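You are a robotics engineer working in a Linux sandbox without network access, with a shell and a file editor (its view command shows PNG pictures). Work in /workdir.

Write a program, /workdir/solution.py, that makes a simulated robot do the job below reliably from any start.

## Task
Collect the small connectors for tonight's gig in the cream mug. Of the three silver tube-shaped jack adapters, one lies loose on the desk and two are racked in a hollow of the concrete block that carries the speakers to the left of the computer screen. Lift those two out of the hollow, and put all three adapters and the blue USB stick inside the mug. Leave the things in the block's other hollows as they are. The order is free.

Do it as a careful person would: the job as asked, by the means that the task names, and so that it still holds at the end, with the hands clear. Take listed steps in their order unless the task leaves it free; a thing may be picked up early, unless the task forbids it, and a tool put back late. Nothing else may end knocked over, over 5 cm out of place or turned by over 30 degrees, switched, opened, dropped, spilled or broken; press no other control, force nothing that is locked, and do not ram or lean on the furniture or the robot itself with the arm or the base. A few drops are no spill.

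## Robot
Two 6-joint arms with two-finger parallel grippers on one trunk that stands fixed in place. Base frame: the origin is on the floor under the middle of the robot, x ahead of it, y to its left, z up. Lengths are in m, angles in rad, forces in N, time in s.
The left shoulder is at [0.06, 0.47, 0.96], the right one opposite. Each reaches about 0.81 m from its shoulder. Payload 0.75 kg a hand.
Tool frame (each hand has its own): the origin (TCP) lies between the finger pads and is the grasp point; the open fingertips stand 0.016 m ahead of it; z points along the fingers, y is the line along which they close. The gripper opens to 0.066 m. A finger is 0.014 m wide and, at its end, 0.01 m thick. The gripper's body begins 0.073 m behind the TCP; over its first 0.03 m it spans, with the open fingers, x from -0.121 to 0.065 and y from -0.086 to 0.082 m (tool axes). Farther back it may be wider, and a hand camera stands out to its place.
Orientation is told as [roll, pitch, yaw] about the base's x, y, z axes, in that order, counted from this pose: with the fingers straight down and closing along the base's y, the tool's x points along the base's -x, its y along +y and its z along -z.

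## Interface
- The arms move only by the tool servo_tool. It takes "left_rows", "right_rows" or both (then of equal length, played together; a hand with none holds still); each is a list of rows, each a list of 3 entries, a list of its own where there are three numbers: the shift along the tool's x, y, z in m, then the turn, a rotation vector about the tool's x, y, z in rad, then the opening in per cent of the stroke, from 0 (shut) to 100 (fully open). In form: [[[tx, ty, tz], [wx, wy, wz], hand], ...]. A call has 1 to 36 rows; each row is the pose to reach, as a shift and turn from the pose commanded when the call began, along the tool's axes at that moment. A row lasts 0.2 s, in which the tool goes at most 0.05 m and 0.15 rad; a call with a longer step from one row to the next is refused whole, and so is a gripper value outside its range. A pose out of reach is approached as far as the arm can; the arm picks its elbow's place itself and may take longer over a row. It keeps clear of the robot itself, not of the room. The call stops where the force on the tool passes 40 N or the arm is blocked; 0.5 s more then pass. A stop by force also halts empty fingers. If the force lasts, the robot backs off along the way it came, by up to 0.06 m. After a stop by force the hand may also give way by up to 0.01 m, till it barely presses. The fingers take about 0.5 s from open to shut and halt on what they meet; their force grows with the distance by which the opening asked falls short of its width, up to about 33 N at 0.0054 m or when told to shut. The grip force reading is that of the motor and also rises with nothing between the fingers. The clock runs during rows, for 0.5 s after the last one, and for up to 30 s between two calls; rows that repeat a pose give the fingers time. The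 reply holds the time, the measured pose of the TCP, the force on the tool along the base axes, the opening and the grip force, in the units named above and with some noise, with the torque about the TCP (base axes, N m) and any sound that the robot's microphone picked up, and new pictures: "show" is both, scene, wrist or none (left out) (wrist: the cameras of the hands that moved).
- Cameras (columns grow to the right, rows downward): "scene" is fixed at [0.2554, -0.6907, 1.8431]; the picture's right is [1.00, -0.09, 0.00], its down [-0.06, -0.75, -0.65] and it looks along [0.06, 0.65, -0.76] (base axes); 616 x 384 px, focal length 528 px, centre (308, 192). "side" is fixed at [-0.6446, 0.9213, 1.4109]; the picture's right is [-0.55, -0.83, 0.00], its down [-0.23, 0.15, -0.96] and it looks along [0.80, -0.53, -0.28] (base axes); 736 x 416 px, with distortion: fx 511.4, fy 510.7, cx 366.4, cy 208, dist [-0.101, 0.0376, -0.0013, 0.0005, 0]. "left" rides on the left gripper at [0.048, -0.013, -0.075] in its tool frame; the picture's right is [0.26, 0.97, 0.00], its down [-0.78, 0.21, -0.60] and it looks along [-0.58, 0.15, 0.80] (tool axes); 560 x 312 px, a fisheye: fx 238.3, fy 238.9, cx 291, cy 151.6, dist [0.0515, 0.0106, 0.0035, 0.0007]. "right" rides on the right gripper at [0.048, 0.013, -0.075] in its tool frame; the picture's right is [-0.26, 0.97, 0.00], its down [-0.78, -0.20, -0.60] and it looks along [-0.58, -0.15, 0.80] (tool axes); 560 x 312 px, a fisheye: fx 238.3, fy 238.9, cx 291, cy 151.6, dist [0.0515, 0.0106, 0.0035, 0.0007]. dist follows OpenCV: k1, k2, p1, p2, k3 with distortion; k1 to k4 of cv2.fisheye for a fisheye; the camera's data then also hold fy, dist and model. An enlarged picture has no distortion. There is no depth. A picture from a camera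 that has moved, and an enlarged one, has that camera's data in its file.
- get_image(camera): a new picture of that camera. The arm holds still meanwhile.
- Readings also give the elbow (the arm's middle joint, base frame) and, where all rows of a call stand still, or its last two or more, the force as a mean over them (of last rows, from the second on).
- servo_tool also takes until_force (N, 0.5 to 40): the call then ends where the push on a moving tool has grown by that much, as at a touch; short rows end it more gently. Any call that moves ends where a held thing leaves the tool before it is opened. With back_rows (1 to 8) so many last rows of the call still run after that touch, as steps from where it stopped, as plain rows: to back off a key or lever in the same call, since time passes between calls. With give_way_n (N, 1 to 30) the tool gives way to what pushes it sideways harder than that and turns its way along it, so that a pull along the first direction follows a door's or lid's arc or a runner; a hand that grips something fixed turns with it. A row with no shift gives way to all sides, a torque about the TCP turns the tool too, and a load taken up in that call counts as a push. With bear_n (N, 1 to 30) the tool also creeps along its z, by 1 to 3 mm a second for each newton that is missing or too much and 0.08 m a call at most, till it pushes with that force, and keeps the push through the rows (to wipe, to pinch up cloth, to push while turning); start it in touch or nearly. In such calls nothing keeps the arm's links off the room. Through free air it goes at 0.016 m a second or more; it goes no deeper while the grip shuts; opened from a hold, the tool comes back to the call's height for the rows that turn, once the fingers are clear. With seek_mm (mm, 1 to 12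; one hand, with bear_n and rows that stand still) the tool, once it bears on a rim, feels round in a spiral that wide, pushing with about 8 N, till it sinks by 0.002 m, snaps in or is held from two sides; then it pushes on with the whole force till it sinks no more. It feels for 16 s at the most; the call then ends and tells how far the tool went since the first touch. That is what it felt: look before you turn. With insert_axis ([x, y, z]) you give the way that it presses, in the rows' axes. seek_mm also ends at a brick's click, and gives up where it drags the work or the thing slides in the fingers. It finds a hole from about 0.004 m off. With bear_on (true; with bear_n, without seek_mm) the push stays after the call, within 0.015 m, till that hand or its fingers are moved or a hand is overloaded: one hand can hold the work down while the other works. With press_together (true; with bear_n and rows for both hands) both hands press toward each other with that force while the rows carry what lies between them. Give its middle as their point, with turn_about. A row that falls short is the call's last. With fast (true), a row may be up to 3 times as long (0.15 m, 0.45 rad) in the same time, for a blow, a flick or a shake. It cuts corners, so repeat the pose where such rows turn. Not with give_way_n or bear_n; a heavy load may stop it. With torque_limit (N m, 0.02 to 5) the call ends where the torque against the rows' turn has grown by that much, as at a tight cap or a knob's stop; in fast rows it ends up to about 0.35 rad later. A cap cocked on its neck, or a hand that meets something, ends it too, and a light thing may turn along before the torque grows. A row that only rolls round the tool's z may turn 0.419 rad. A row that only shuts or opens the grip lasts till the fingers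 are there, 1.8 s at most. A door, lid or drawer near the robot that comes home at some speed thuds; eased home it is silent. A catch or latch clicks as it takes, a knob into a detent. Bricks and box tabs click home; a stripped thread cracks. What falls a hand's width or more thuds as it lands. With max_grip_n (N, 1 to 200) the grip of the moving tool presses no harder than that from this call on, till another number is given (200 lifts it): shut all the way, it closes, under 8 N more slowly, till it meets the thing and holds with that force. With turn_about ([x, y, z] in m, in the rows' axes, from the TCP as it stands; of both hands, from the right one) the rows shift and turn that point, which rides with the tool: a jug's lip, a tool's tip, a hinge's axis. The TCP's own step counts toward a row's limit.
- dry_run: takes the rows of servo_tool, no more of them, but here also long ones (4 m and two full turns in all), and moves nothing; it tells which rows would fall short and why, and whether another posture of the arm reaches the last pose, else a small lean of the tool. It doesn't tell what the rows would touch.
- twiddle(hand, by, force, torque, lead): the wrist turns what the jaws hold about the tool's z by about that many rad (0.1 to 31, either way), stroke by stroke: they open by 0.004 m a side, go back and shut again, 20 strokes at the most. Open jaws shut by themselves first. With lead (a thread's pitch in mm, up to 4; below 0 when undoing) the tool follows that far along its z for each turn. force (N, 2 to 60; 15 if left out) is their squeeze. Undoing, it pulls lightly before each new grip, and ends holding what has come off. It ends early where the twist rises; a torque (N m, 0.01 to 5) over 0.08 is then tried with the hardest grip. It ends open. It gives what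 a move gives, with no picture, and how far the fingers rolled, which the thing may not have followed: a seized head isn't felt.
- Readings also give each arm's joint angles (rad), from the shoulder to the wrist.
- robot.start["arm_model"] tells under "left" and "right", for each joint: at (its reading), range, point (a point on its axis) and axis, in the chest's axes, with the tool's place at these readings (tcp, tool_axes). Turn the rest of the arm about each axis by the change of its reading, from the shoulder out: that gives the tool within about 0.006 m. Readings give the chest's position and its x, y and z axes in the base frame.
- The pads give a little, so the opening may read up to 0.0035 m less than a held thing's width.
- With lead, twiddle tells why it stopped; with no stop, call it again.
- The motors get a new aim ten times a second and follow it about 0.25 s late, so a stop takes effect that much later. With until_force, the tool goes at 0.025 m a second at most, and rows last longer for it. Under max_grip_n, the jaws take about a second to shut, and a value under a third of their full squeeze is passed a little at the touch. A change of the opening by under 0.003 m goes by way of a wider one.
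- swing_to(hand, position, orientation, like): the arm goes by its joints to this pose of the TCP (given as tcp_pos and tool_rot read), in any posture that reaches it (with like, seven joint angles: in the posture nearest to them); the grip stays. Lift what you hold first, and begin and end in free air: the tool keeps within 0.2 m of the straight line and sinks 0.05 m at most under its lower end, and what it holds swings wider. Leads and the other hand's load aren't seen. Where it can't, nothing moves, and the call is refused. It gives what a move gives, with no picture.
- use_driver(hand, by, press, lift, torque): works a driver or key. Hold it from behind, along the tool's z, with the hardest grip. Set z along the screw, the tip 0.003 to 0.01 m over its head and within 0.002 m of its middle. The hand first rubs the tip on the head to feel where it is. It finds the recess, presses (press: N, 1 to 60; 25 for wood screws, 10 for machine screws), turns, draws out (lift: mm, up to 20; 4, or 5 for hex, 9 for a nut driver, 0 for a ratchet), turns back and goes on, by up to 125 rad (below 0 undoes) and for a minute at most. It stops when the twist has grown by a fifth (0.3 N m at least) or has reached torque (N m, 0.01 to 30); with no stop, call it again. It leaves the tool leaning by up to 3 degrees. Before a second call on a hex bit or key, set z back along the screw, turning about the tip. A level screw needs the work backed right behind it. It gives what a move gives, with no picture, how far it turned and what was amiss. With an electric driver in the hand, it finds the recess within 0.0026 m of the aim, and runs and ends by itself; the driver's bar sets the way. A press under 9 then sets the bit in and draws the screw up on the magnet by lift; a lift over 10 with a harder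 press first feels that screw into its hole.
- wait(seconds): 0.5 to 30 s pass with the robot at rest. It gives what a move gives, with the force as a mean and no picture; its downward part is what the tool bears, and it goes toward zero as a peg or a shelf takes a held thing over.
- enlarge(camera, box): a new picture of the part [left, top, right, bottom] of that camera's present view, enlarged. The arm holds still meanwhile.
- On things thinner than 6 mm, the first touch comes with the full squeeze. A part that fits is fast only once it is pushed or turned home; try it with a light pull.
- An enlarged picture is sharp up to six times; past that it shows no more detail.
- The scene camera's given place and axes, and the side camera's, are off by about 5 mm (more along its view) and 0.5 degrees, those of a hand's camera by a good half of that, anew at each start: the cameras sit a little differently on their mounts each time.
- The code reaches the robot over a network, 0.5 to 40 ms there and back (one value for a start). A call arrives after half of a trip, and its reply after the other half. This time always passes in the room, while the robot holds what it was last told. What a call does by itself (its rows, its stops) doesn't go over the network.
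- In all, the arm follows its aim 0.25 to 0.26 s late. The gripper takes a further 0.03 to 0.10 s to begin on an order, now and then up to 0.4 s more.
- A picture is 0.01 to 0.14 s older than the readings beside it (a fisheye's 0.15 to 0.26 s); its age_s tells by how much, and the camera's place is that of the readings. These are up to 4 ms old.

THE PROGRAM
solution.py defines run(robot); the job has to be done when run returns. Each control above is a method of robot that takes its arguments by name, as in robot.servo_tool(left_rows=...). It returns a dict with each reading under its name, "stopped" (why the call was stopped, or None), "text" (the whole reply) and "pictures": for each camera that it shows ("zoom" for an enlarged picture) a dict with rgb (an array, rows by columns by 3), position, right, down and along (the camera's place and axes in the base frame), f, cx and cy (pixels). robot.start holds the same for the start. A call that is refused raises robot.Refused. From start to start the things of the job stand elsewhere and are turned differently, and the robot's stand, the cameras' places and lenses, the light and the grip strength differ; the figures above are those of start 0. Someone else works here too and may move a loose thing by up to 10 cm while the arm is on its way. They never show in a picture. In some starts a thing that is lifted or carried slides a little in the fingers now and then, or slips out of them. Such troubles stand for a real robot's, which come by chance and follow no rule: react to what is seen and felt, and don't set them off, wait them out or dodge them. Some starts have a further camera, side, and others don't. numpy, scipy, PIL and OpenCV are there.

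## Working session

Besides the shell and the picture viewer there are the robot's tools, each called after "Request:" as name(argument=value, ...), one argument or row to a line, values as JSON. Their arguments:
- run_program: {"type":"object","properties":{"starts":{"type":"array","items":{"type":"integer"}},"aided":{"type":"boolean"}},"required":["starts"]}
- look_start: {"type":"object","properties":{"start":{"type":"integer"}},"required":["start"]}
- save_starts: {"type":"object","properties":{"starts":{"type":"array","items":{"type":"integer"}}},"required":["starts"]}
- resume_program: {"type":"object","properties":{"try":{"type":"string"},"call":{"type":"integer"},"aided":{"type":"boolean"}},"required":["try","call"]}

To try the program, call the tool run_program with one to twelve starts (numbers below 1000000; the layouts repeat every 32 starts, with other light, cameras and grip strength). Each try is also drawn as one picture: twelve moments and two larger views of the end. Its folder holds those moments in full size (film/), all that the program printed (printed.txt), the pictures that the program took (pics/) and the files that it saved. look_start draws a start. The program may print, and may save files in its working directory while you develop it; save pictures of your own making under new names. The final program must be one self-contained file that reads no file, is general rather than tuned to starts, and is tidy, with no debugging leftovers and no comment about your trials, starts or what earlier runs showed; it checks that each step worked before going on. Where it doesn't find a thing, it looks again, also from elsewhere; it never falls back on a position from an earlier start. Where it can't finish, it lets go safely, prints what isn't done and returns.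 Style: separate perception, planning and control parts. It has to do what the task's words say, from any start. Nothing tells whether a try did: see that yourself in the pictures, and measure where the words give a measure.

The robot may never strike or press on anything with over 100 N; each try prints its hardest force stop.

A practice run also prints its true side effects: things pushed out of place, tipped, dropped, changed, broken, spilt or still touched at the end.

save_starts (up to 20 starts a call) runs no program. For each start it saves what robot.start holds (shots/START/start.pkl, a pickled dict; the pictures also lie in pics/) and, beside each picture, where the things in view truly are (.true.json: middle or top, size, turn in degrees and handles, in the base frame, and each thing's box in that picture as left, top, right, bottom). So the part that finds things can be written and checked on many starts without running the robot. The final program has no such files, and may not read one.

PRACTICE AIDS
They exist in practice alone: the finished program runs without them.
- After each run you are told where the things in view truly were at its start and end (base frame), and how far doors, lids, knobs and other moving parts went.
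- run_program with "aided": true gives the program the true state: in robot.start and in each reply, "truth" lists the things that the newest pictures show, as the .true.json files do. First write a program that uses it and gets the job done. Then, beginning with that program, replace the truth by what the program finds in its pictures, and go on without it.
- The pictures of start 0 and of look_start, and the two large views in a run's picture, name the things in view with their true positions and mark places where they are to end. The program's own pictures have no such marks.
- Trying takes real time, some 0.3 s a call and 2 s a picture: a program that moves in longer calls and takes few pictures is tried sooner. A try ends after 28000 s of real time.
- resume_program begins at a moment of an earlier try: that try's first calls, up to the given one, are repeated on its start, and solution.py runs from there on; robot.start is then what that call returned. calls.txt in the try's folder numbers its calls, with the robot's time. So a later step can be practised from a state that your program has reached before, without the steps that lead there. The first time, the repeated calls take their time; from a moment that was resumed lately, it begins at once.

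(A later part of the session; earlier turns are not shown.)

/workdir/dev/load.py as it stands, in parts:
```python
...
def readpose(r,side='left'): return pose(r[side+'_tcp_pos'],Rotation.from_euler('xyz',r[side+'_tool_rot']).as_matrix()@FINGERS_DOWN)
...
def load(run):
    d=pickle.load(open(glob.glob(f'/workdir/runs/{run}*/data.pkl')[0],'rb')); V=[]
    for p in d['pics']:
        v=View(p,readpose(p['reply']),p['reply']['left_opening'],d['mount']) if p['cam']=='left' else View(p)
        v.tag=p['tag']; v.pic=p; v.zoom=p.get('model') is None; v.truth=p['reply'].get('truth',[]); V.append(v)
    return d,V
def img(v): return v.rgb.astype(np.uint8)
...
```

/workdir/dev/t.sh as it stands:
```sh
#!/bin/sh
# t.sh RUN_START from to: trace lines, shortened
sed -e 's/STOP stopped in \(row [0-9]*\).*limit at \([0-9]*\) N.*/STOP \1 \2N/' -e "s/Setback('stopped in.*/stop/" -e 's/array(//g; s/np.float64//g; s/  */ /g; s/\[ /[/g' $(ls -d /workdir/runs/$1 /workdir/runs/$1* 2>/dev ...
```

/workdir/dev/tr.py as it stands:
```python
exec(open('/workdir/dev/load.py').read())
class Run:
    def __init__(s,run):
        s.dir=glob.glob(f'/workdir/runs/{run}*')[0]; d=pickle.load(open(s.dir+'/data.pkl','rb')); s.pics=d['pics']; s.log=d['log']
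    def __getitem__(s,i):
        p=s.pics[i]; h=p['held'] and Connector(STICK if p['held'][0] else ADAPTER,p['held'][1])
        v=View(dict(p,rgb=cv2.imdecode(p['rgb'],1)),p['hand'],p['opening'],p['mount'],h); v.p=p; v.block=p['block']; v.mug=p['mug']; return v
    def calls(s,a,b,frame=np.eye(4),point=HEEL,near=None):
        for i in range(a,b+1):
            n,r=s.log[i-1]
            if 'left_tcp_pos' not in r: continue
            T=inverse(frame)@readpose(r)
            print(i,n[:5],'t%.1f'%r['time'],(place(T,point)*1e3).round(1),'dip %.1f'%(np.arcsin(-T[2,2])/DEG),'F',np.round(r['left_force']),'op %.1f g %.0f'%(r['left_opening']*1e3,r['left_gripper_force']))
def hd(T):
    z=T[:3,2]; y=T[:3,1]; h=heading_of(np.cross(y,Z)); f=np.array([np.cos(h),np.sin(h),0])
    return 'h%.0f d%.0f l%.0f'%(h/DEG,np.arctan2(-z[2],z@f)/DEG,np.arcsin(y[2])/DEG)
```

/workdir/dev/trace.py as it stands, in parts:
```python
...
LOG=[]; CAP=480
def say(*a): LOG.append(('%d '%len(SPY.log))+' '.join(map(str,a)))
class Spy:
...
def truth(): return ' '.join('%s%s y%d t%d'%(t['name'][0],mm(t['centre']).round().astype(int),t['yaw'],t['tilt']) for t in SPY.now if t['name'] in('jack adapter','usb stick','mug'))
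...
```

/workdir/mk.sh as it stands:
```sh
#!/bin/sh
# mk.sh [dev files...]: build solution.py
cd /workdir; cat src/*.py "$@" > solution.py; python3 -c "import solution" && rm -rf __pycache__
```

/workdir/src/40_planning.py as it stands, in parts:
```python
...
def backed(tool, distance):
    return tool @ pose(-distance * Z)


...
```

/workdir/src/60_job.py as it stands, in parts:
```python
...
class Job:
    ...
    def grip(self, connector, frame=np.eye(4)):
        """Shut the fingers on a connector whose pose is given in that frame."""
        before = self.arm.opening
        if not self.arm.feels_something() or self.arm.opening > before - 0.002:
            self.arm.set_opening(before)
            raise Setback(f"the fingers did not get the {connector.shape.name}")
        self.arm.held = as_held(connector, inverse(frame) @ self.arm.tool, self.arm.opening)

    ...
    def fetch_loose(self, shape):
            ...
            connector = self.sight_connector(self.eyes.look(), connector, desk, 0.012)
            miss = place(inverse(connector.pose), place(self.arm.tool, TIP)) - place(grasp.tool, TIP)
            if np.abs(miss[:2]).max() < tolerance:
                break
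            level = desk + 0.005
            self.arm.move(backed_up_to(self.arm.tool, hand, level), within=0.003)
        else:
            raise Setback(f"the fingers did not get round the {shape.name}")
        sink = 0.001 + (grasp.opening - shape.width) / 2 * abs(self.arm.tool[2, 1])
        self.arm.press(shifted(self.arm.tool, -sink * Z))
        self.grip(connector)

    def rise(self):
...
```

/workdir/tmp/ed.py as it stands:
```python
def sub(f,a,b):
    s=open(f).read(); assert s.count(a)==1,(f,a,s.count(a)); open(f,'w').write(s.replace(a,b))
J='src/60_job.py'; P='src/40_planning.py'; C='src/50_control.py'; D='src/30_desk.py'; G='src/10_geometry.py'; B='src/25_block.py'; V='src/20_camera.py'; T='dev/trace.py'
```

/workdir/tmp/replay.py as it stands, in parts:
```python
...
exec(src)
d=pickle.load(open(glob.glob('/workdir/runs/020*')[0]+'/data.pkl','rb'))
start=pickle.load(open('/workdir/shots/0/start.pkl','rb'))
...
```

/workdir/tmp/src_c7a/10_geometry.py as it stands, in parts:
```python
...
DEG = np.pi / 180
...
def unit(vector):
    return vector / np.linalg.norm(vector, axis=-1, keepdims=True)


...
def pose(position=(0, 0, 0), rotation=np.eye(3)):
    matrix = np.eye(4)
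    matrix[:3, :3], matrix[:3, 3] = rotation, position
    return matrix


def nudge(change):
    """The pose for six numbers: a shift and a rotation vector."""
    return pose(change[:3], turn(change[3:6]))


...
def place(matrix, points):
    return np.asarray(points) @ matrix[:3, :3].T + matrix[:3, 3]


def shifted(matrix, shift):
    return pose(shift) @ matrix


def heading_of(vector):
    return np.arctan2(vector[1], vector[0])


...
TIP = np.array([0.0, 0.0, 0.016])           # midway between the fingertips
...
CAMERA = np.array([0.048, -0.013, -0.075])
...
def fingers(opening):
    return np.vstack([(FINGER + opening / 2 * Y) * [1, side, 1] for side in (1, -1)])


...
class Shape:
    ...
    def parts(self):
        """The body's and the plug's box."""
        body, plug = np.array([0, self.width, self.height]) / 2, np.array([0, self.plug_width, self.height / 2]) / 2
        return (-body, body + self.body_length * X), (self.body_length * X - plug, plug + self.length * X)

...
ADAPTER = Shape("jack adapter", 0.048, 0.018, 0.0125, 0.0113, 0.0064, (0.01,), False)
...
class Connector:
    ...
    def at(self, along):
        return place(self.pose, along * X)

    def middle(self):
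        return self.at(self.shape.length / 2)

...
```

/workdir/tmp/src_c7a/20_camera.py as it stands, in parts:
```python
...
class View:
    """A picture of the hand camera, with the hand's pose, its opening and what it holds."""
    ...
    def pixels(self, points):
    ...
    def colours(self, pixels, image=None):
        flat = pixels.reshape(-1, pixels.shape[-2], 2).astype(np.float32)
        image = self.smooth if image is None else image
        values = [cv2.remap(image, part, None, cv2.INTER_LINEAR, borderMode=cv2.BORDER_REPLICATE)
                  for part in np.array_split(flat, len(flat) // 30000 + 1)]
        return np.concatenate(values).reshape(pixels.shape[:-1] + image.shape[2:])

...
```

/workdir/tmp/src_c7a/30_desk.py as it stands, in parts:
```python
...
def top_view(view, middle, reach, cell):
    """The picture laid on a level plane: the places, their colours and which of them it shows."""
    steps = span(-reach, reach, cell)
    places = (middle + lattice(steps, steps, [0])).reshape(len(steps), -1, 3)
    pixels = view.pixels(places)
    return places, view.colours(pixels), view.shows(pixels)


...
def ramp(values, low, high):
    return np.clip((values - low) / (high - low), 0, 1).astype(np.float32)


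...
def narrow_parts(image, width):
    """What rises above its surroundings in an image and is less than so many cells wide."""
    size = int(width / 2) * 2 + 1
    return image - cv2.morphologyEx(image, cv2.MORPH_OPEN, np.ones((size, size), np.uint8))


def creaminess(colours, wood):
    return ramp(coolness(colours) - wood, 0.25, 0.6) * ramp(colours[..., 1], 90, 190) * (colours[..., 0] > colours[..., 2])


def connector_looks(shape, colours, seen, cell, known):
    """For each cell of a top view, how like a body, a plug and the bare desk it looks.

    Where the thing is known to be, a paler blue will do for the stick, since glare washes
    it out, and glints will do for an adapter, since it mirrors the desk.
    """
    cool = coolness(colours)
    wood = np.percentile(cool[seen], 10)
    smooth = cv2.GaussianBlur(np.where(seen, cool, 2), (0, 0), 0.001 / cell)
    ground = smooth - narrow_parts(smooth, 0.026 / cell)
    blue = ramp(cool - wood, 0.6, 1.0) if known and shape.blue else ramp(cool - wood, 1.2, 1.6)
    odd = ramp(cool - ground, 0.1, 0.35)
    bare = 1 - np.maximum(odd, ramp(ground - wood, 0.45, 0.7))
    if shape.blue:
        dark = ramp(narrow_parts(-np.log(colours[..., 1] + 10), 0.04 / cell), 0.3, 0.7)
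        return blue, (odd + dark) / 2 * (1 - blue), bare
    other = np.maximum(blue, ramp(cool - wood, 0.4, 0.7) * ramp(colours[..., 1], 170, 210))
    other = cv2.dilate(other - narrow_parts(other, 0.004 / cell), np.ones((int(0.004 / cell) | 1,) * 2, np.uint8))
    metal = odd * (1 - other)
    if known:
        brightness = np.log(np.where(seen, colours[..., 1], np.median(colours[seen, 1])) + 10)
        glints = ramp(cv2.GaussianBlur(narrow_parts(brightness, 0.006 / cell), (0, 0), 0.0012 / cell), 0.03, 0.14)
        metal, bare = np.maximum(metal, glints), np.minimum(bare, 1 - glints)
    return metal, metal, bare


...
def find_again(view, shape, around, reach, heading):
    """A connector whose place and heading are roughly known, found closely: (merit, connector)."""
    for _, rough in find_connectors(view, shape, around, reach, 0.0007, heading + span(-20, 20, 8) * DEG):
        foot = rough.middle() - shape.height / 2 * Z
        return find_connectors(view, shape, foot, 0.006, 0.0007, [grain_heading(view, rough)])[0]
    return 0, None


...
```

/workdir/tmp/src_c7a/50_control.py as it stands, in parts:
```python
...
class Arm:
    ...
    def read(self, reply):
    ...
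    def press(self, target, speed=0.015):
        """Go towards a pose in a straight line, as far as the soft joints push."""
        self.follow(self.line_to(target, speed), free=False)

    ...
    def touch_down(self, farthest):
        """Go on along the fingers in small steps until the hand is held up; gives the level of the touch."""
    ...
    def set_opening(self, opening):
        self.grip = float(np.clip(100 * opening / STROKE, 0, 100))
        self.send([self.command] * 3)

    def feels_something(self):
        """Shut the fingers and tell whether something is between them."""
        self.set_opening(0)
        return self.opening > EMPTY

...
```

```bash
cd /workdir; cat > dev/events.py <<'E'
"""events.py RUN...: moves of the things while not held, setbacks, max true state at the end"""
import sys,glob,pickle,numpy as np,re
for pat in sys.argv[1:]:
  for d in sorted(glob.glob('/workdir/runs/'+pat+'*')):
    try: log=pickle.load(open(d+'/data.pkl','rb'))['log']
    except Exception as e: print(d,e); continue
    tr=open(d+'/trace.txt').read().split('\n'); ev=[]; prev=None
    for i,(n,r) in enumerate(log):
        if 'truth' not in r: continue
        now=[(t['name'][0],np.array(t['centre'])) for t in r['truth']]
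        if prev:
            for k,c in now:
                old=[p for q,p in prev if q==k]
                gone=[p for p in old if not any(q==k and np.linalg.norm(p-x)<.004 for q,x in now)]
                if old and min(np.linalg.norm(c-p) for p in old)>.006 and gone:
                    p=min(gone,key=lambda p:np.linalg.norm(c-p))
                    if abs(c[2]-p[2])<.003 and (c[2]<.808 or k=='m' or abs(c[2]-1)<.001): ev.append('%d:%s%s>%s'%(i+1,k,(p*1e3).astype(int)[:2],((c-p)*1e3).round().astype(int)[:2]))
        prev=now if not prev else now+[(q,p) for q,p in prev if q!='j' and not any(q==k for k,_ in now)]
    mug=[c for k,c in prev if k=='m'][0]
    last=[r['truth'] for n,r in log if 'truth' in r and sum(t['name']!='mug' for t in r['truth'])==4]
    ok=last and ''.join(t['name'][0] if np.linalg.norm(np.array(t['centre'])[:2]-mug[:2])<.05 and .809<t['centre'][2]<.9 else '!' for t in last[-1] if t['name']!='mug')
    print(d.split('/')[-1],'in:',ok,'moves:',*ev,'|',*[re.sub(r"EXC in (\w+) Setback\('(the )?",'',l)[:45] for l in tr if 'EXC' in l or 'STOP' in l or 'SOUND' in l])
E
python3 dev/events.py 034 033 02[0-4]; dev/t.sh 034_start1 150 999 130 | grep -v "find_mug\|steer" | sed -n '/search USB/,$p' | head -48
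```

```text
034_start1 in: jjju moves: 204:u[596  70]>[ 2 -8] 234:u[597  58]>[ -1 -10] | 205 fingers did not get the USB stick') 235 fingers did not get the USB stick')
034_start101 in: jjju moves: 41:j[615 299]>[-6 -2] 170:u[496 120]>[-79  50] | 172 USB stick is not where it was')
034_start104 in: jjju moves: 13:m[343  56]>[ 30 -87] | 58 SOUND ['heard: thud']
034_start113 in: jjju moves: 175:j[474 130]>[ 1 -7] 221:u[546  70]>[  1 -10] | 138 jack adapter is not where it was') 222 fingers did not get the USB stick')
034_start116 in: jjju moves: 99:j[744 381]>[-7 -3] 143:j[574 230]>[ 59 -16] | 116 SOUND ['heard: thud'] 144 jack adapter is not where it was')
034_start122 in: jjju moves: 129:j[424 130]>[ 0 -7] |
033_start1 in: !jju moves: 119:j[524 130]>[13 88] | 53 STOP stopped in row 10 (left hand): the he 53 SOUND ['heard: click'] 54 jack adapter has slipped out of the finger 121 jack adapter is not where it was')
033_start16 in: jjju moves: | 125 hand has no room at the jack adapter') 162 fingers did not get round the jack adapte
033_start52 in: jjju moves: | 99 SOUND ['heard: thud']
020_start64 in: jj!! moves: 99:j[593 283]>[-2 -9] | 42 STOP stopped in row 6 (left hand): the for 43 stopped in row 6 (left hand): the force on 73 STOP stopped in row 6 (left hand): the for 74 stopped in row 6 (left hand): the force on 100 STOP stopped in row 2 (left hand): the he 101 stopped in row 2 (left hand): the held th 143 EXC in sight_rim Setback("the mug's rim w 249 EXC in sight_rim Setback("the mug's rim w 262 EXC in sight_rim Setback("the mug's rim w 279 EXC in sight_rim Setback("the mug's rim w 292 EXC in sight_rim Setback("the mug's rim w 308 EXC in sight_rim Setback("the mug's rim w 333 fingers did not meet the desk') 358 fingers did not meet the desk') 381 fingers did not meet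 the desk') 404 fingers did not meet the desk') 427 fingers did not meet the desk')
021_start65 in: jjju moves: 87:j[688 281]>[-48 -30] 261:u[596  70]>[  1 -10] | 37 STOP stopped in row 5 (left hand): the for 38 stopped in row 5 (left hand): the force on 59 STOP stopped in row 5 (left hand): the for 60 stopped in row 5 (left hand): the force on 122 STOP stopped in row 5 (left hand): the fo 123 stopped in row 5 (left hand): the force o 262 fingers did not get the USB stick')
021_start66 in: jjju moves: | 43 STOP stopped in row 6 (left hand): the for 44 stopped in row 6 (left hand): the force on 65 STOP stopped in row 5 (left hand): the for 66 stopped in row 5 (left hand): the force on 243 USB stick is not where it was') 245 STOP stopped in row 5 (left hand): the fo 246 stopped in row 5 (left hand): the force o 297 fingers did not get round the USB stick') 324 USB stick is not where it was') 326 STOP stopped in row 5 (left hand): the fo 327 stopped in row 5 (left hand): the force o 328 STOP stopped in row 9 (left hand): the fo 329 stopped in row 9 (left hand): the force o 361 USB stick is not where it was') 363 STOP stopped in row 5 (left hand): the fo 364 stopped in row 5 (left hand): the force o 389 USB stick is not where it was') 391 STOP stopped in row 5 (left hand): the fo 392 stopped in row 5 (left hand): the force o 393 STOP stopped in row 5 (left hand): the fo 394 stopped in row 5 (left hand): the force o 427 USB stick is not where it was') 429 STOP stopped in row 5 (left hand): the fo 430 stopped in row 5 (left hand): the force o 454 USB stick is not where it was')
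021_start68 in: jjju moves: 15:m[446  39]>[-42  39] 88:j[667 248]>[-5 -5] 157:j[474 130]>[0 9] 210:u[546  70]>[2 6] |
022_start65 in: !!!! moves: |
023_start65 in: !!!! moves: 76:j[691 283]>[-4  9] | 60 STOP stopped in row 5 (left hand): the for
024_start68 in: jj!! moves: | 237 STOP stopped in row 6 (left hand): the fo
165 search USB stick
168 find_connectors p48 0.65[591.6 88.2 809.4] h10 4.1s
169 find_connectors p49 0.78[591.6 86.2 809.4] h0 1.8s
169 plan_desk_grasp p49 h165 d115 l8 tip [27.9 0.7 2.6] op 40 gap 9 4.8s
172 find_again p50 0.83[596.9 79.6 809.4] h4 0.9s
172 plan_desk_grasp p50 h165 d111 l16 tip [19.2 2.3 6.1] op 40 gap 10 7.6s
174 find_again p51 0.84[595.1 80. 809.4] h5 1.1s
179 find_again p52 0.82[595.1 77.2 809.4] h6 0.9s
182 find_again p53 0.80[595.1 76.5 809.4] h5 0.7s
193 touch_down p53 796.0 F [-22. 17. 5.]
194 find_again p54 0.79[595.1 71.1 800.5] h8 0.8s
201 touch_down p54 795.9 F [-23. 17. 9.]
202 find_again p55 0.81[595.4 71.4 800.4] h8 0.6s
205 EXC in grip Setback('the fingers did not get the USB stick')
206 fetch_loose USB stick
206 search USB stick
209 find_connectors p56 0.64[593.1 76.2 809.4] h0 3.4s
210 find_connectors p57 0.78[592.1 76.2 809.4] h0 1.7s
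210 plan_desk_grasp p57 h165 d111 l16 tip [19.2 2.3 6.1] op 40 gap 11 8.2s
212 find_again p58 0.83[596.7 69.6 809.4] h1 0.8s
215 find_again p59 0.82[596. 66.1 809.4] h2 0.8s
219 find_again p60 0.80[596. 64.7 809.4] h2 0.7s
231 touch_down p60 795.6 F [-21. 14. 6.]
232 find_again p61 0.73[595.8 59.3 800.1] h5 0.9s
235 EXC in grip Setback('the fingers did not get the USB stick')
236 fetch_loose USB stick
236 search USB stick
240 find_connectors p62 0.66[591.6 64.2 809.4] h-10 4.1s
241 find_connectors p63 0.80[591.6 63.2 809.4] h-10 2.0s
241 plan_desk_grasp p63 h165 d120 l4 tip [28.4 0.2 1.1] op 40 gap 2 7.2s
245 find_again p64 0.81[596.2 53.1 809.4] h-11 0.9s
248 find_again p65 0.83[596.2 49.6 809.4] h-10 0.9s
252 find_again p66 0.79[594.1 49.6 809.4] h-11 0.7s
263 touch_down p66 795.5 F [-21. 17. 7.]
264 find_again p67 0.81[595.7 45.5 800. ] h-10 0.5s
271 touch_down p67 795.8 F [-22. 17. 8.]
272 find_again p68 0.81[596.1 45.9 800.3] h-10 0.9s
274 grip p68 op 17.3 held [-28.4 -0.1 0.8 -169.9 -1.7 -46. ] j[464 50 812] y-114 t96 m[462 34 847] y-84 t0 j[455 36 812] y78 t96 j
274 deliver
275 plan_release p68 h149 d110 l0 mid [-0.7 0.5 75.6] 0.8s
281 sight_rim p70 mug [463.2 57.6 794.2] held mid [-2.6 -1.7 116.7] j[464 50 812] y-114 t96 m[462 34 847] y-84 t0 j[455 36 812] y7
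288 fetch_loose USB stick
288 search USB stick
292 find_connectors p71 4.1s
```

```bash
cd /workdir; cat > tmp/a.py <<'E'
exec(open('/workdir/dev/tr.py').read())
for run,rng in (('034_start1',(199,205)),('034_start1',(229,235)),('034_start113',(216,222)),('033_start1',(222,227))):
    R=Run(run); print(run)
    for i in range(rng[0],rng[1]+1):
        n,r=R.log[i-1]
        if 'left_tcp_pos' not in r: continue
        T=readpose(r); o=r['left_opening']; tips=[place(T,fingers(o)[fingers(o)[:,1]*s>0]) for s in (1,-1)]
        u=[t for t in r.get('truth',[]) if t['name']=='usb stick']
        print(i,hd(T),'op %.1f'%(o*1e3),[(p[p[:,2].argmin()]*1e3).round(1) for p in tips],np.round(r['left_force']),u and (u[0]['centre'],u[0]['yaw'],u[0]['tilt']))
R=Run('034_start1'); ims=[cv2.resize(img(R[i]),None,fx=1.2,fy=1.2) for i in (55,61)]
cv2.imwrite('tmp/z.png',np.hstack(ims)[...,::-1])
E
python3 tmp/a.py; dev/t.sh 034_start113 124 140 130 | grep -v "find_mug\|steer"
```

```text
034_start1
199 h166 d106 l16 op 39.9 [array([522.6,  70.7, 876.5]), array([534.4, 117.2, 862.9])] [ 5. -2. -0.] ([0.546, 0.07, 0.804], -90.0, 90)
200 h166 d106 l16 op 39.9 [array([522. ,  67.7, 876.1]), array([533.7, 114.2, 862.2])] [ 9. -6.  1.] ([0.546, 0.07, 0.804], -90.0, 90)
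202 h166 d105 l16 op 39.9 [array([526.5,  53.9, 839.7]), array([537.9, 100.4, 825.7])] [-1.  1. -2.] ([0.546, 0.07, 0.804], -90.0, 90)
204 h165 d105 l16 op 39.9 [array([526.7,  52.8, 829.1]), array([538.9,  99.2, 815.3])] [-6.  5. -2.] ([0.546, 0.07, 0.804], -90.0, 90)
205 h165 d105 l16 op 39.9 [array([527.3,  51.5, 823.9]), array([539.4,  97.8, 809.8])] [-18.  14.   2.] ([0.546, 0.07, 0.804], -90.0, 90)
034_start1
230 h156 d110 l4 op 65.8 [array([497.7,  50.2, 929.9]), array([528.6, 119.3, 924.9])] [-6.  6. -3.] ([0.547, 0.06, 0.804], -100.0, 90)
232 h156 d110 l4 op 39.9 [array([503.1,  61.8, 929.6]), array([523.4, 107.2, 926.2])] [ 2. -3.  0.] ([0.547, 0.06, 0.804], -100.0, 90)
233 h155 d110 l4 op 39.9 [array([523.6,  46.4, 864.5]), array([544.4,  91.6, 860.8])] [11. -9.  2.] ([0.547, 0.06, 0.804], -100.0, 90)
235 h157 d110 l4 op 39.9 [array([528.4,  41.5, 827.4]), array([548.2,  87.2, 824. ])] [-8.  6. -4.] ([0.547, 0.06, 0.804], -100.0, 90)
034_start113
216 h168 d105 l16 op 40.2 [array([528.4,  46.7, 816.8]), array([538.3,  94. , 803.1])] [-18.  14.   4.] ([0.546, 0.07, 0.804], -90.0, 90)
217 h168 d106 l16 op 39.9 [array([530.7,  44.9, 816.8]), array([540.5,  91.8, 803. ])] [-19.  15.   5.] ([0.546, 0.07, 0.804], -90.0, 90)
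218 h168 d106 l16 op 40.3 [array([531. ,  44.5, 816.6]), array([540.8,  91.8, 802.6])] [ 8. -5. 13.] ([0.546, 0.07, 0.804], -90.0, 90)
220 h168 d106 l16 op 39.9 [array([531. ,  44.7, 816.7]), array([540.7,  91.7, 802.8])] [-2.  4. 10.] ([0.546, 0.07, 0.804], -90.0, 90)
221 h169 d106 l16 op 0.0 [array([534.8,  53.7, 814.6]), array([538.6,  72.5, 808.9])] [1. 1. 9.] ([0.547, 0.06, 0.804], -100.0, 90)
222 h168 d106 l17 op 38.8 [array([531.3,  41.1, 816.9]), array([541.1,  86.7, 802.7])] [ 0. -1.  8.] ([0.547, 0.06, 0.804], -100.0, 90)
033_start1
222 h175 d115 l12 op 39.9 [array([585.2,  52.3, 807.7]), array([589.3, 101. , 797.5])] [-20.  16.   3.] ([0.596, 0.07, 0.804], -90.0, 90)
223 h175 d115 l12 op 39.9 [array([587.4,  50.5, 806.6]), array([591.8,  99.1, 796.4])] [-21.  18.   3.] ([0.596, 0.07, 0.804], -90.0, 90)
224 h175 d116 l12 op 40.1 [array([589.9,  48.7, 806.6]), array([594. ,  97.6, 796.2])] [-22.  19.   5.] ([0.596, 0.07, 0.804], -90.0, 90)
226 h175 d116 l12 op 40.0 [array([590.9,  48. , 806.7]), array([595.1,  96.8, 796.3])] [-21.  18.   4.] ([0.596, 0.07, 0.804], -90.0, 90)
227 h175 d115 l12 op 17.7 [array([591.3,  59.2, 802.1]), array([593.5,  86.2, 796.4])] [-20.  16.   4.] ([0.596, 0.068, 0.805], -95.0, 90)
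130 find_barrel_faces p38 0.21[134.3 -15.2 6.9] 0.20[133.2 -7.3 7. ] 0.19[123.5 6.1 6.9] j[408 48 817] y125 t82 m[415 53 847] y3 t
130 fetch_loose jack adapter
130 search jack adapter
135 find_connectors p39 0.81[481.2 121.6 806.9] h0 0.31[397.2 21.1 806.9] h-130 4.7s
136 find_connectors p40 0.69[479.2 121.6 806.9] h0 2.0s
136 plan_desk_grasp p40 h180 d85 l8 tip [9.9 -0.2 -1.6] op 30 gap 11 1.9s
138 find_again p41 0.27[494.2 122.6 806.9] h6 0.9s
138 EXC in fetch_loose Setback('the jack adapter is not where it was')
138 fetch_loose jack adapter
138 search jack adapter
```

View /workdir/tmp/z.png

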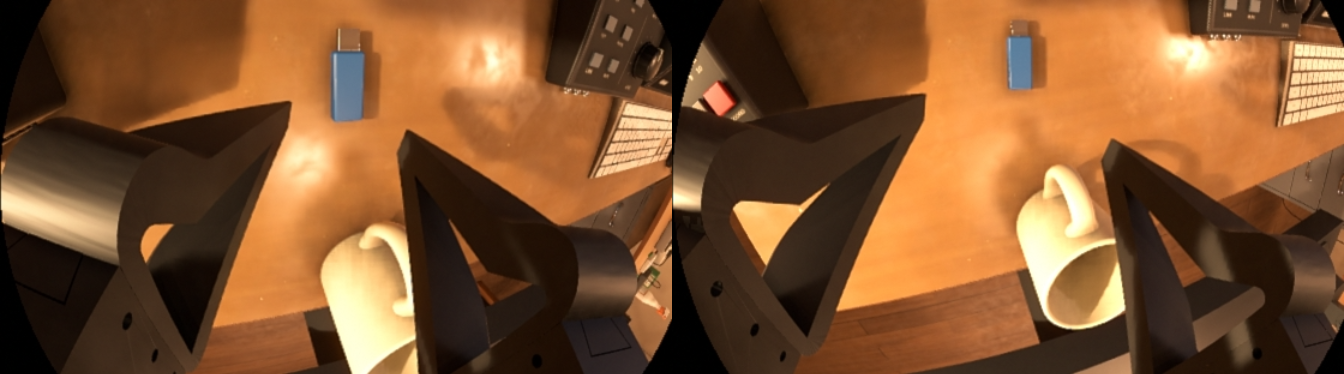

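```bash
cd /workdir; sed -i "s#s.dir=glob.glob(f'/workdir/runs/{run}\*')\[0\]#s.dir=sorted(glob.glob(f'/workdir/runs/{run}*'))[0]#" dev/tr.py; dev/t.sh 034_start113 139 176 130 | grep -v "find_mug\|steer"; cat > tmp/a.py <<'E'
exec(open('/workdir/dev/tr.py').read())
R=Run('034_start113'); ims=[]
for i in (41,44,45,46):
    v=R[i]; c=v.pixels(np.array([[.485,.125,.806]]))[0].astype(int)
    im=cv2.copyMakeBorder(img(v),200,200,200,200,cv2.BORDER_CONSTANT)[c[1]+200-60:c[1]+260,c[0]+200-60:c[0]+260]
    ims.append(cv2.resize(im,None,fx=2.5,fy=2.5,interpolation=cv2.INTER_CUBIC))
cv2.imwrite('tmp/z.png',np.hstack(ims)[...,::-1])
E
python3 tmp/a.py
```

```text
141 find_connectors p42 0.83[481.2 121.6 806.9] h0 0.36[409.2 28.6 806.9] h20 0.18[482.7 36.1 806.9] h-10 4.5s
142 find_connectors p43 0.69[479.2 120.6 806.9] h0 1.9s
142 plan_desk_grasp p43 h180 d85 l8 tip [9.9 -0.2 -1.6] op 30 gap 11 2.2s
144 find_again p44 0.34[493.5 122.3 806.9] h6 1.0s
149 find_again p45 0.31[476.8 120.2 806.9] h6 0.9s
154 find_again p46 0.42[474. 120.9 806.9] h3 1.0s
163 touch_down p46 799.9 F [3. -0. 10.]
164 find_again p47 0.45[471.6 120.9 805.6] h3 0.8s
172 touch_down p47 800.2 F [-19. 15. 7.]
173 find_again p48 0.48[471.3 120.6 805.8] h3 0.8s
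175 grip p48 op 10.4 held [-13. 0.2 15.5 -171.1 0.5 6.3] j[408 48 817] y125 t82 m[415 53 847] y3 t0 j[400 54 812] y-109 t96 j[475 
175 deliver
176 plan_release p48 h-97 d80 l0 mid [0.3 0.3 69.6] 1.1s
```

View /workdir/tmp/z.png

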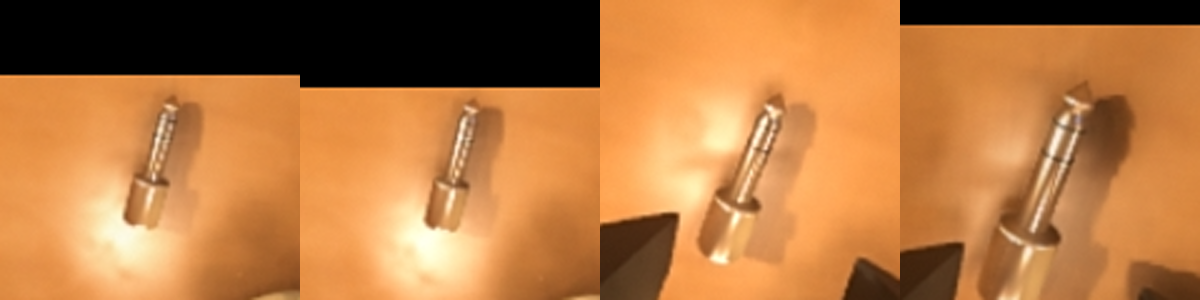

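```bash
cd /workdir; cat > dev/cases.py <<'E'
exec(open('/workdir/dev/tr.py').read())
import re,os
out=[]
for d in sorted(glob.glob('/workdir/runs/0[2-9]*')):
    if not os.path.exists(d+'/data.pkl'): continue
    try: R=Run(d.split('/')[-1])
    except Exception: continue
    if not isinstance(R.pics,list) or not R.pics or 'tag' not in R.pics[0]: continue
    for i,p in enumerate(R.pics):
        if p['tag']!='fetch_loose' or p['held'] or p.get('model')!='fisheye': continue
        tip=place(p['hand'],TIP)
        ts=[t for t in p['truth'] if t['name']=='jack adapter' and t['centre'][2]<.809]
        if not ts or np.degrees(np.arcsin(-(p['hand'][:3,:3]@unit(TIP-CAMERA))[2]))<30: continue
        t=ts[0]; c=np.array(t['centre']); ray=c-tip
        if np.linalg.norm(np.cross(ray,p['hand'][:3,2]))>.04: continue
        out.append((d.split('/')[-1][:3]+'_'+d.split('start')[-1]+'p%d'%i,{k:v for k,v in p.items() if k!='truth'},c,(t['yaw']+90)*DEG))
pickle.dump(out,open('/workdir/tmp/cases.pkl','wb')); print(len(out))
E
python3 dev/cases.py
cat > tmp/b.py <<'E'
exec(open('/workdir/dev/tr.py').read())
import multiprocessing as mp
if len(sys.argv)>1: exec(open(sys.argv[1]).read())
CS=pickle.load(open('/workdir/tmp/cases.pkl','rb'))
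def one(k):
    name,p,c,h=CS[k]; v=View(dict(p,rgb=cv2.imdecode(p['rgb'],1)),p['hand'],p['opening'],p['mount'])
    m,f=find_again(v,ADAPTER,np.r_[c[:2],.8],.035,h+5*DEG)
    pl,col,seen=top_view(v,c,.045,.0006); im=np.ascontiguousarray(col.astype(np.uint8))
    for lo,hi in ADAPTER.parts():
        q=place(f.pose,[(lo[0],lo[1],0),(hi[0],lo[1],0),(hi[0],hi[1],0),(lo[0],hi[1],0)]); u=((q-pl[0,0])[:,1::-1]/.0006).round().astype(np.int32)
        cv2.polylines(im,[u],True,(0,255,0),1)
    cv2.putText(im,'%s %.2f'%(name[1:],m),(1,11),0,.38,(255,255,255),1)
    return m,(heading_of(f.pose[:3,0])-h+np.pi)%(2*np.pi)-np.pi,f.middle(),im
with mp.Pool(2) as P_: r=P_.map(one,range(len(CS)))
m=np.array([x[0] for x in r]); print('merits',np.sort(m)[:12].round(2),'median',np.median(m).round(2),'heading err',np.sort(np.abs([x[1] for x in r])/DEG)[-6:].round())
pickle.dump([x[:3] for x in r],open('/workdir/tmp/res.pkl','wb'))
o=np.argsort(m)[:24]; cv2.imwrite('/workdir/tmp/z.png',np.vstack([np.hstack([r[k][3] for k in o[j:j+8]]) for j in (0,8,16)])[...,::-1])
E
time python3 tmp/b.py
```

```text
84
merits [0.31 0.31 0.37 0.41 0.42 0.44 0.45 0.45 0.49 0.5  0.5  0.53] median 0.67 heading err [ 9.  9. 10. 10. 10. 11.]
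real	0m37.433s
user	1m5.985s
sys	0m4.463s
```

View /workdir/tmp/z.png

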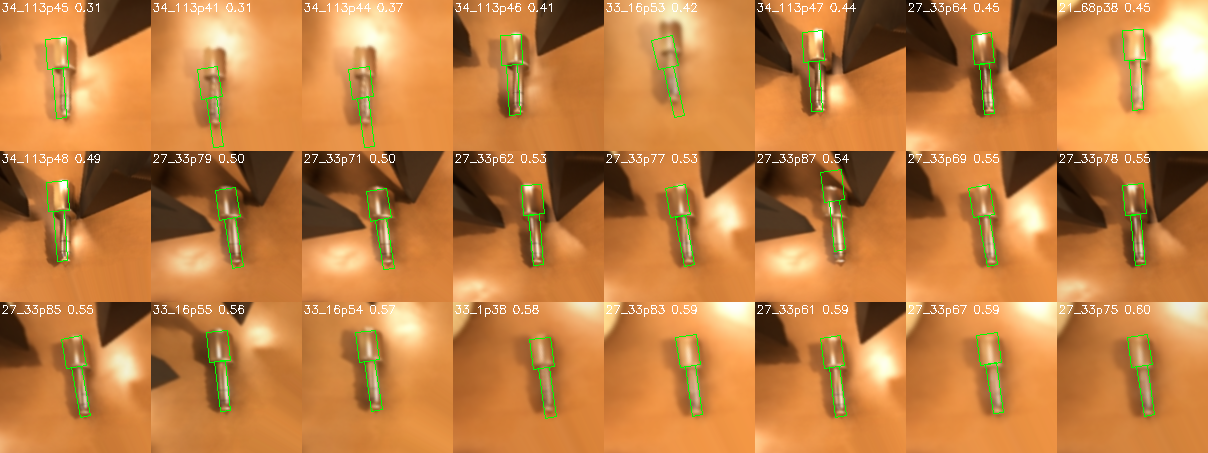

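```bash
cd /workdir; cp tmp/res.pkl tmp/res0.pkl; cat > tmp/v1.py <<'E'
_cl=connector_looks
def connector_looks(shape, colours, seen, cell, known):
    metal,plug,bare=_cl(shape, colours, seen, cell, known)
    if known and not shape.blue:
        logs=np.log(colours+10)
        slopes=np.gradient(cv2.GaussianBlur(logs,(0,0),0.0004/cell),axis=(0,1))
        steep=np.sqrt(np.mean(np.square(slopes).sum(0),-1))*0.001/cell*(cv2.erode(seen.astype(np.uint8),np.ones((3,3),np.uint8)))
        k=int(0.009/cell)|1
        busy=ramp(cv2.morphologyEx(steep.astype(np.float32),cv2.MORPH_CLOSE,cv2.getStructuringElement(cv2.MORPH_ELLIPSE,(k,k))),0.03,0.10)
        global DBG; DBG=(metal,busy)
        metal=plug=(metal+busy)/2; bare=(bare+1-busy)/2
    return metal,plug,bare
E
python3 tmp/b.py tmp/v1.py; cat > tmp/cmp.py <<'E'
import pickle,numpy as np
a,b=[pickle.load(open('/workdir/tmp/%s.pkl'%n,'rb')) for n in('res0','res')]; CS=pickle.load(open('/workdir/tmp/cases.pkl','rb'))
print([(c[0],(np.linalg.norm(x[2]-y[2])*1e3).round().item()) for x,y,c in zip(a,b,CS) if np.linalg.norm(x[2]-y[2])>.003])
E
python3 tmp/cmp.py
```

```text
merits [0.36 0.37 0.39 0.41 0.5  0.5  0.51 0.52 0.52 0.55 0.55 0.55] median 0.65 heading err [7. 7. 7. 8. 8. 8.]
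[('027_33p87', 8.0), ('033_1p45', 3.0), ('033_16p53', 9.0), ('034_101p39', 4.0), ('034_113p41', 11.0), ('034_113p45', 4.0), ('034_113p46', 3.0), ('034_116p46', 3.0)]
```

View /workdir/tmp/z.png

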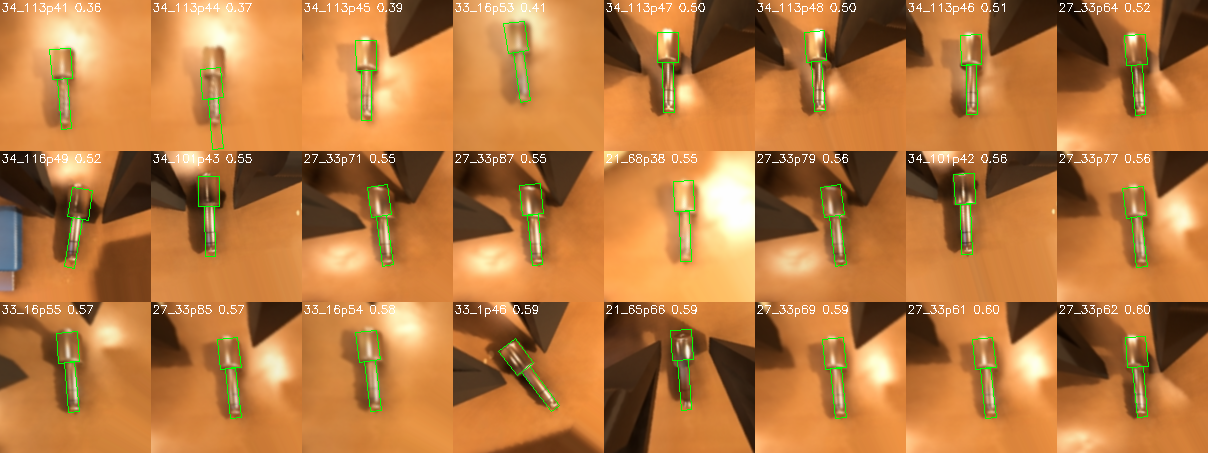

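```bash
cd /workdir; cat > tmp/a.py <<'E'
exec(open('tmp/ed.py').read())
sub(D,'''        brightness = np.log(np.where(seen, colours[..., 1], np.median(colours[seen, 1])) + 10)
        glints = ramp(cv2.GaussianBlur(narrow_parts(brightness, 0.006 / cell), (0, 0), 0.0012 / cell), 0.03, 0.14)
        metal, bare = np.maximum(metal, glints), np.minimum(bare, 1 - glints)
''','''        busy = ramp(busyness(colours, seen, cell), 0.025, 0.085)
        metal, bare = 0.3 * metal + 0.7 * busy, 0.3 * bare + 0.7 * (1 - busy)
''')
sub(D,'''def creaminess(''','''def busyness(colours, seen, cell):
    """The relative change of colour per millimetre at the edges round each cell."""
    slopes = np.gradient(cv2.GaussianBlur(np.log(colours + 10), (0, 0), 0.0004 / cell), 1000 * cell, axis=(0, 1))
    steepness = np.sqrt(np.square(slopes).sum(0).mean(-1)) * cv2.erode(seen.astype(np.uint8), None)
    disc = cv2.getStructuringElement(cv2.MORPH_ELLIPSE, (int(0.009 / cell) | 1,) * 2)
    return cv2.morphologyEx(steepness, cv2.MORPH_CLOSE, disc)


def creaminess(''')
sub(D,"and glints will do for an adapter","and sharp edges will do for an adapter")
sub('tmp/b.py',"    pl,col","    neg=max(find_again(v,ADAPTER,np.r_[c[:2]+.07*np.array([-np.sin(h),np.cos(h)])*s,.8],.025,h)[0] for s in (1,-1)) if k%3==0 else 0\n    pl,col")
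sub('tmp/b.py',"f.middle(),im\n","f.middle(),im,neg\n")
sub('tmp/b.py',"pickle.dump([x","print('neg',np.sort([x[4] for x in r])[-8:].round(2)); pickle.dump([x")
E
python3 tmp/a.py; python3 tmp/b.py; python3 tmp/cmp.py
```

```text
merits [0.37 0.41 0.42 0.44 0.45 0.46 0.47 0.48 0.49 0.49 0.5  0.5 ] median 0.57 heading err [7. 8. 8. 8. 8. 8.]
neg [0.22 0.22 0.23 0.26 0.28 0.31 0.32 0.34]
[('021_65p63', 4.0), ('027_33p87', 9.0), ('033_1p44', 5.0), ('033_1p45', 5.0), ('033_1p46', 7.0), ('033_16p53', 9.0), ('034_101p39', 4.0), ('034_113p41', 12.0), ('034_113p44', 13.0), ('034_113p45', 5.0), ('034_113p46', 4.0), ('034_116p46', 4.0), ('034_122p37', 3.0)]
```

View /workdir/tmp/z.png

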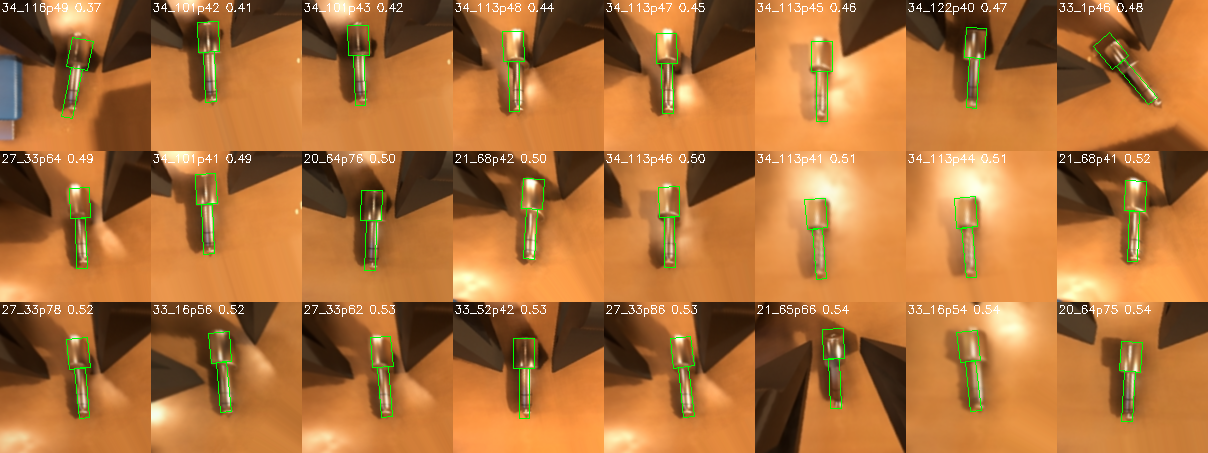

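```bash
cd /workdir; python3 - <<'E'
exec(open('tmp/ed.py').read())
sub(D,"0.025, 0.085)","LO, HI)"); sub(D,"0.3 * metal + 0.7 * busy, 0.3 * bare + 0.7 * (1 - busy)","(1-W1) * metal + W1 * busy, (1-W2) * bare + W2 * (1 - busy)")
E
for v in "LO,HI,W1,W2=.03,.1,.5,.5" "LO,HI,W1,W2=.025,.085,.6,.4" "LO,HI,W1,W2=.035,.1,.65,.6"; do echo "$v" > tmp/v1.py; echo $v; python3 tmp/b.py tmp/v1.py; python3 tmp/cmp.py; done
```

```text
LO,HI,W1,W2=.03,.1,.5,.5
merits [0.33 0.34 0.34 0.38 0.39 0.42 0.42 0.44 0.44 0.46 0.49 0.49] median 0.62 heading err [7. 7. 7. 7. 8. 8.]
neg [0.12 0.12 0.15 0.17 0.24 0.31 0.32 0.32]
[('027_33p87', 9.0), ('033_1p45', 4.0), ('033_16p53', 8.0), ('034_101p39', 4.0), ('034_113p41', 11.0), ('034_113p45', 4.0), ('034_113p46', 4.0), ('034_116p46', 3.0)]
LO,HI,W1,W2=.025,.085,.6,.4
merits [0.33 0.34 0.38 0.41 0.44 0.46 0.47 0.5  0.51 0.53 0.53 0.54] median 0.66 heading err [8. 8. 8. 8. 8. 9.]
neg [0.21 0.23 0.23 0.26 0.31 0.32 0.33 0.34]
[('027_33p87', 9.0), ('033_1p45', 3.0), ('033_16p53', 9.0), ('034_101p39', 4.0), ('034_113p45', 4.0), ('034_113p46', 4.0), ('034_116p46', 3.0)]
LO,HI,W1,W2=.035,.1,.65,.6
merits [0.43 0.45 0.46 0.46 0.46 0.47 0.47 0.48 0.49 0.51 0.53 0.56] median 0.62 heading err [7. 7. 7. 7. 8. 8.]
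neg [0.14 0.16 0.21 0.23 0.23 0.31 0.32 0.34]
[('027_33p87', 9.0), ('033_1p44', 5.0), ('033_1p45', 5.0), ('033_1p46', 6.0), ('033_16p53', 9.0), ('034_101p39', 4.0), ('034_113p41', 11.0), ('034_113p44', 12.0), ('034_113p45', 5.0), ('034_113p46', 4.0), ('034_116p46', 4.0), ('034_122p37', 3.0)]
```

```bash
cd /workdir; python3 - <<'E'
exec(open('tmp/ed.py').read())
sub(D,"LO, HI)","0.035, 0.1)"); sub(D,"(1-W1) * metal + W1 * busy, (1-W2) * bare + W2 * (1 - busy)","0.4 * metal + 0.6 * busy, 0.4 * bare + 0.6 * (1 - busy)")
sub(J,'''        sink = 0.001 + (grasp.opening - shape.width) / 2 * abs(self.arm.tool[2, 1])
        self.arm.press(shifted(self.arm.tool, -sink * Z))
        self.grip(connector)
''','''        lean = abs(self.arm.tool[2, 1])
        if lean * grasp.opening > 0.005:    # the lower finger of a leaning hand leaves the desk as it closes
            self.arm.set_opening((grasp.opening + shape.width) / 2)
            self.arm.touch_down(0.03)
        self.arm.press(backed(self.arm.tool, -0.001 - lean * (self.arm.opening - shape.width)))
        self.grip(connector)
''')
sub(J,'''        if not self.arm.feels_something() or self.arm.opening > before - 0.002:
''','''        if not self.arm.feels_something():
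''')
E
python3 tmp/b.py; python3 tmp/cmp.py; ./mk.sh dev/trace.py
```

```text
merits [0.41 0.43 0.43 0.44 0.44 0.45 0.45 0.47 0.48 0.49 0.5  0.53] median 0.61 heading err [7. 7. 7. 7. 8. 8.]
neg [0.14 0.18 0.2  0.21 0.22 0.31 0.31 0.34]
[('027_33p87', 9.0), ('033_1p45', 5.0), ('033_1p46', 5.0), ('033_16p53', 9.0), ('034_101p39', 4.0), ('034_113p41', 11.0), ('034_113p44', 12.0), ('034_113p45', 5.0), ('034_113p46', 4.0), ('034_116p46', 4.0)]
```

```bash
cd /workdir; cat > dev/drops.py <<'E'
# practice of the recovery: the fingers are opened by the lab somewhere along a carry
CAP=750
_spy_get=Spy.__getattr__
class Dropper(Spy):
    def __init__(s,robot):
        super().__init__(robot); s.rng=np.random.default_rng(int(1e4*abs(sum(robot.start['left_tcp_pos'])))); s.left=None; s.item=None; s.desk=2
    def servo_tool(s,**k):
        f=_spy_get(s,'servo_tool'); a=JOB.arm
        if 'left_rows' not in k or not a.held: return f(**k)
        if a.held is not s.item:
            s.item=a.held; s.at=place(a.command,TIP)
            if s.at[2]>.95: s.left=s.rng.uniform(.025,.11)
            elif s.desk and s.rng.random()<.5: s.left=s.rng.uniform(.1,.3); s.desk-=1
            else: s.left=9
            say('LAB drop after',round(s.left,3))
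        rows=k['left_rows']
        for i,r in enumerate(rows):
            p=place(a.command@nudge(np.r_[r[0],r[1]]),TIP); s.left-=np.linalg.norm(p-s.at); s.at=p
            if s.left<0:
                f(left_rows=rows[:i+1]+[[q[0],q[1],40.] for q in (rows[i+1:]+[rows[-1]]*2)[:2]])
                o=f(left_rows=[[[0,0,0],[0,0,0],0]]*3); s.left=9; o=dict(o,stopped='lab'); f(left_rows=[[[0,0,0],[0,0,0],0]],show='scene'); say('LAB dropped',truth()); return o
        return f(**k)
def run(robot):
    global SPY,JOB
    SPY=Dropper(robot); JOB=Job(SPY)
    try: JOB.run()
    finally:
        open('trace.txt','w').write('\n'.join(LOG)+'\n'); pickle.dump(dict(pics=SPY.pics,log=SPY.log),open('data.pkl','wb'))
        print('calls',len(SPY.log),'pics',len(SPY.pics),'cpu',round(_time.process_time()))
E
./mk.sh dev/trace.py dev/drops.py
```

```text
(no output)
```

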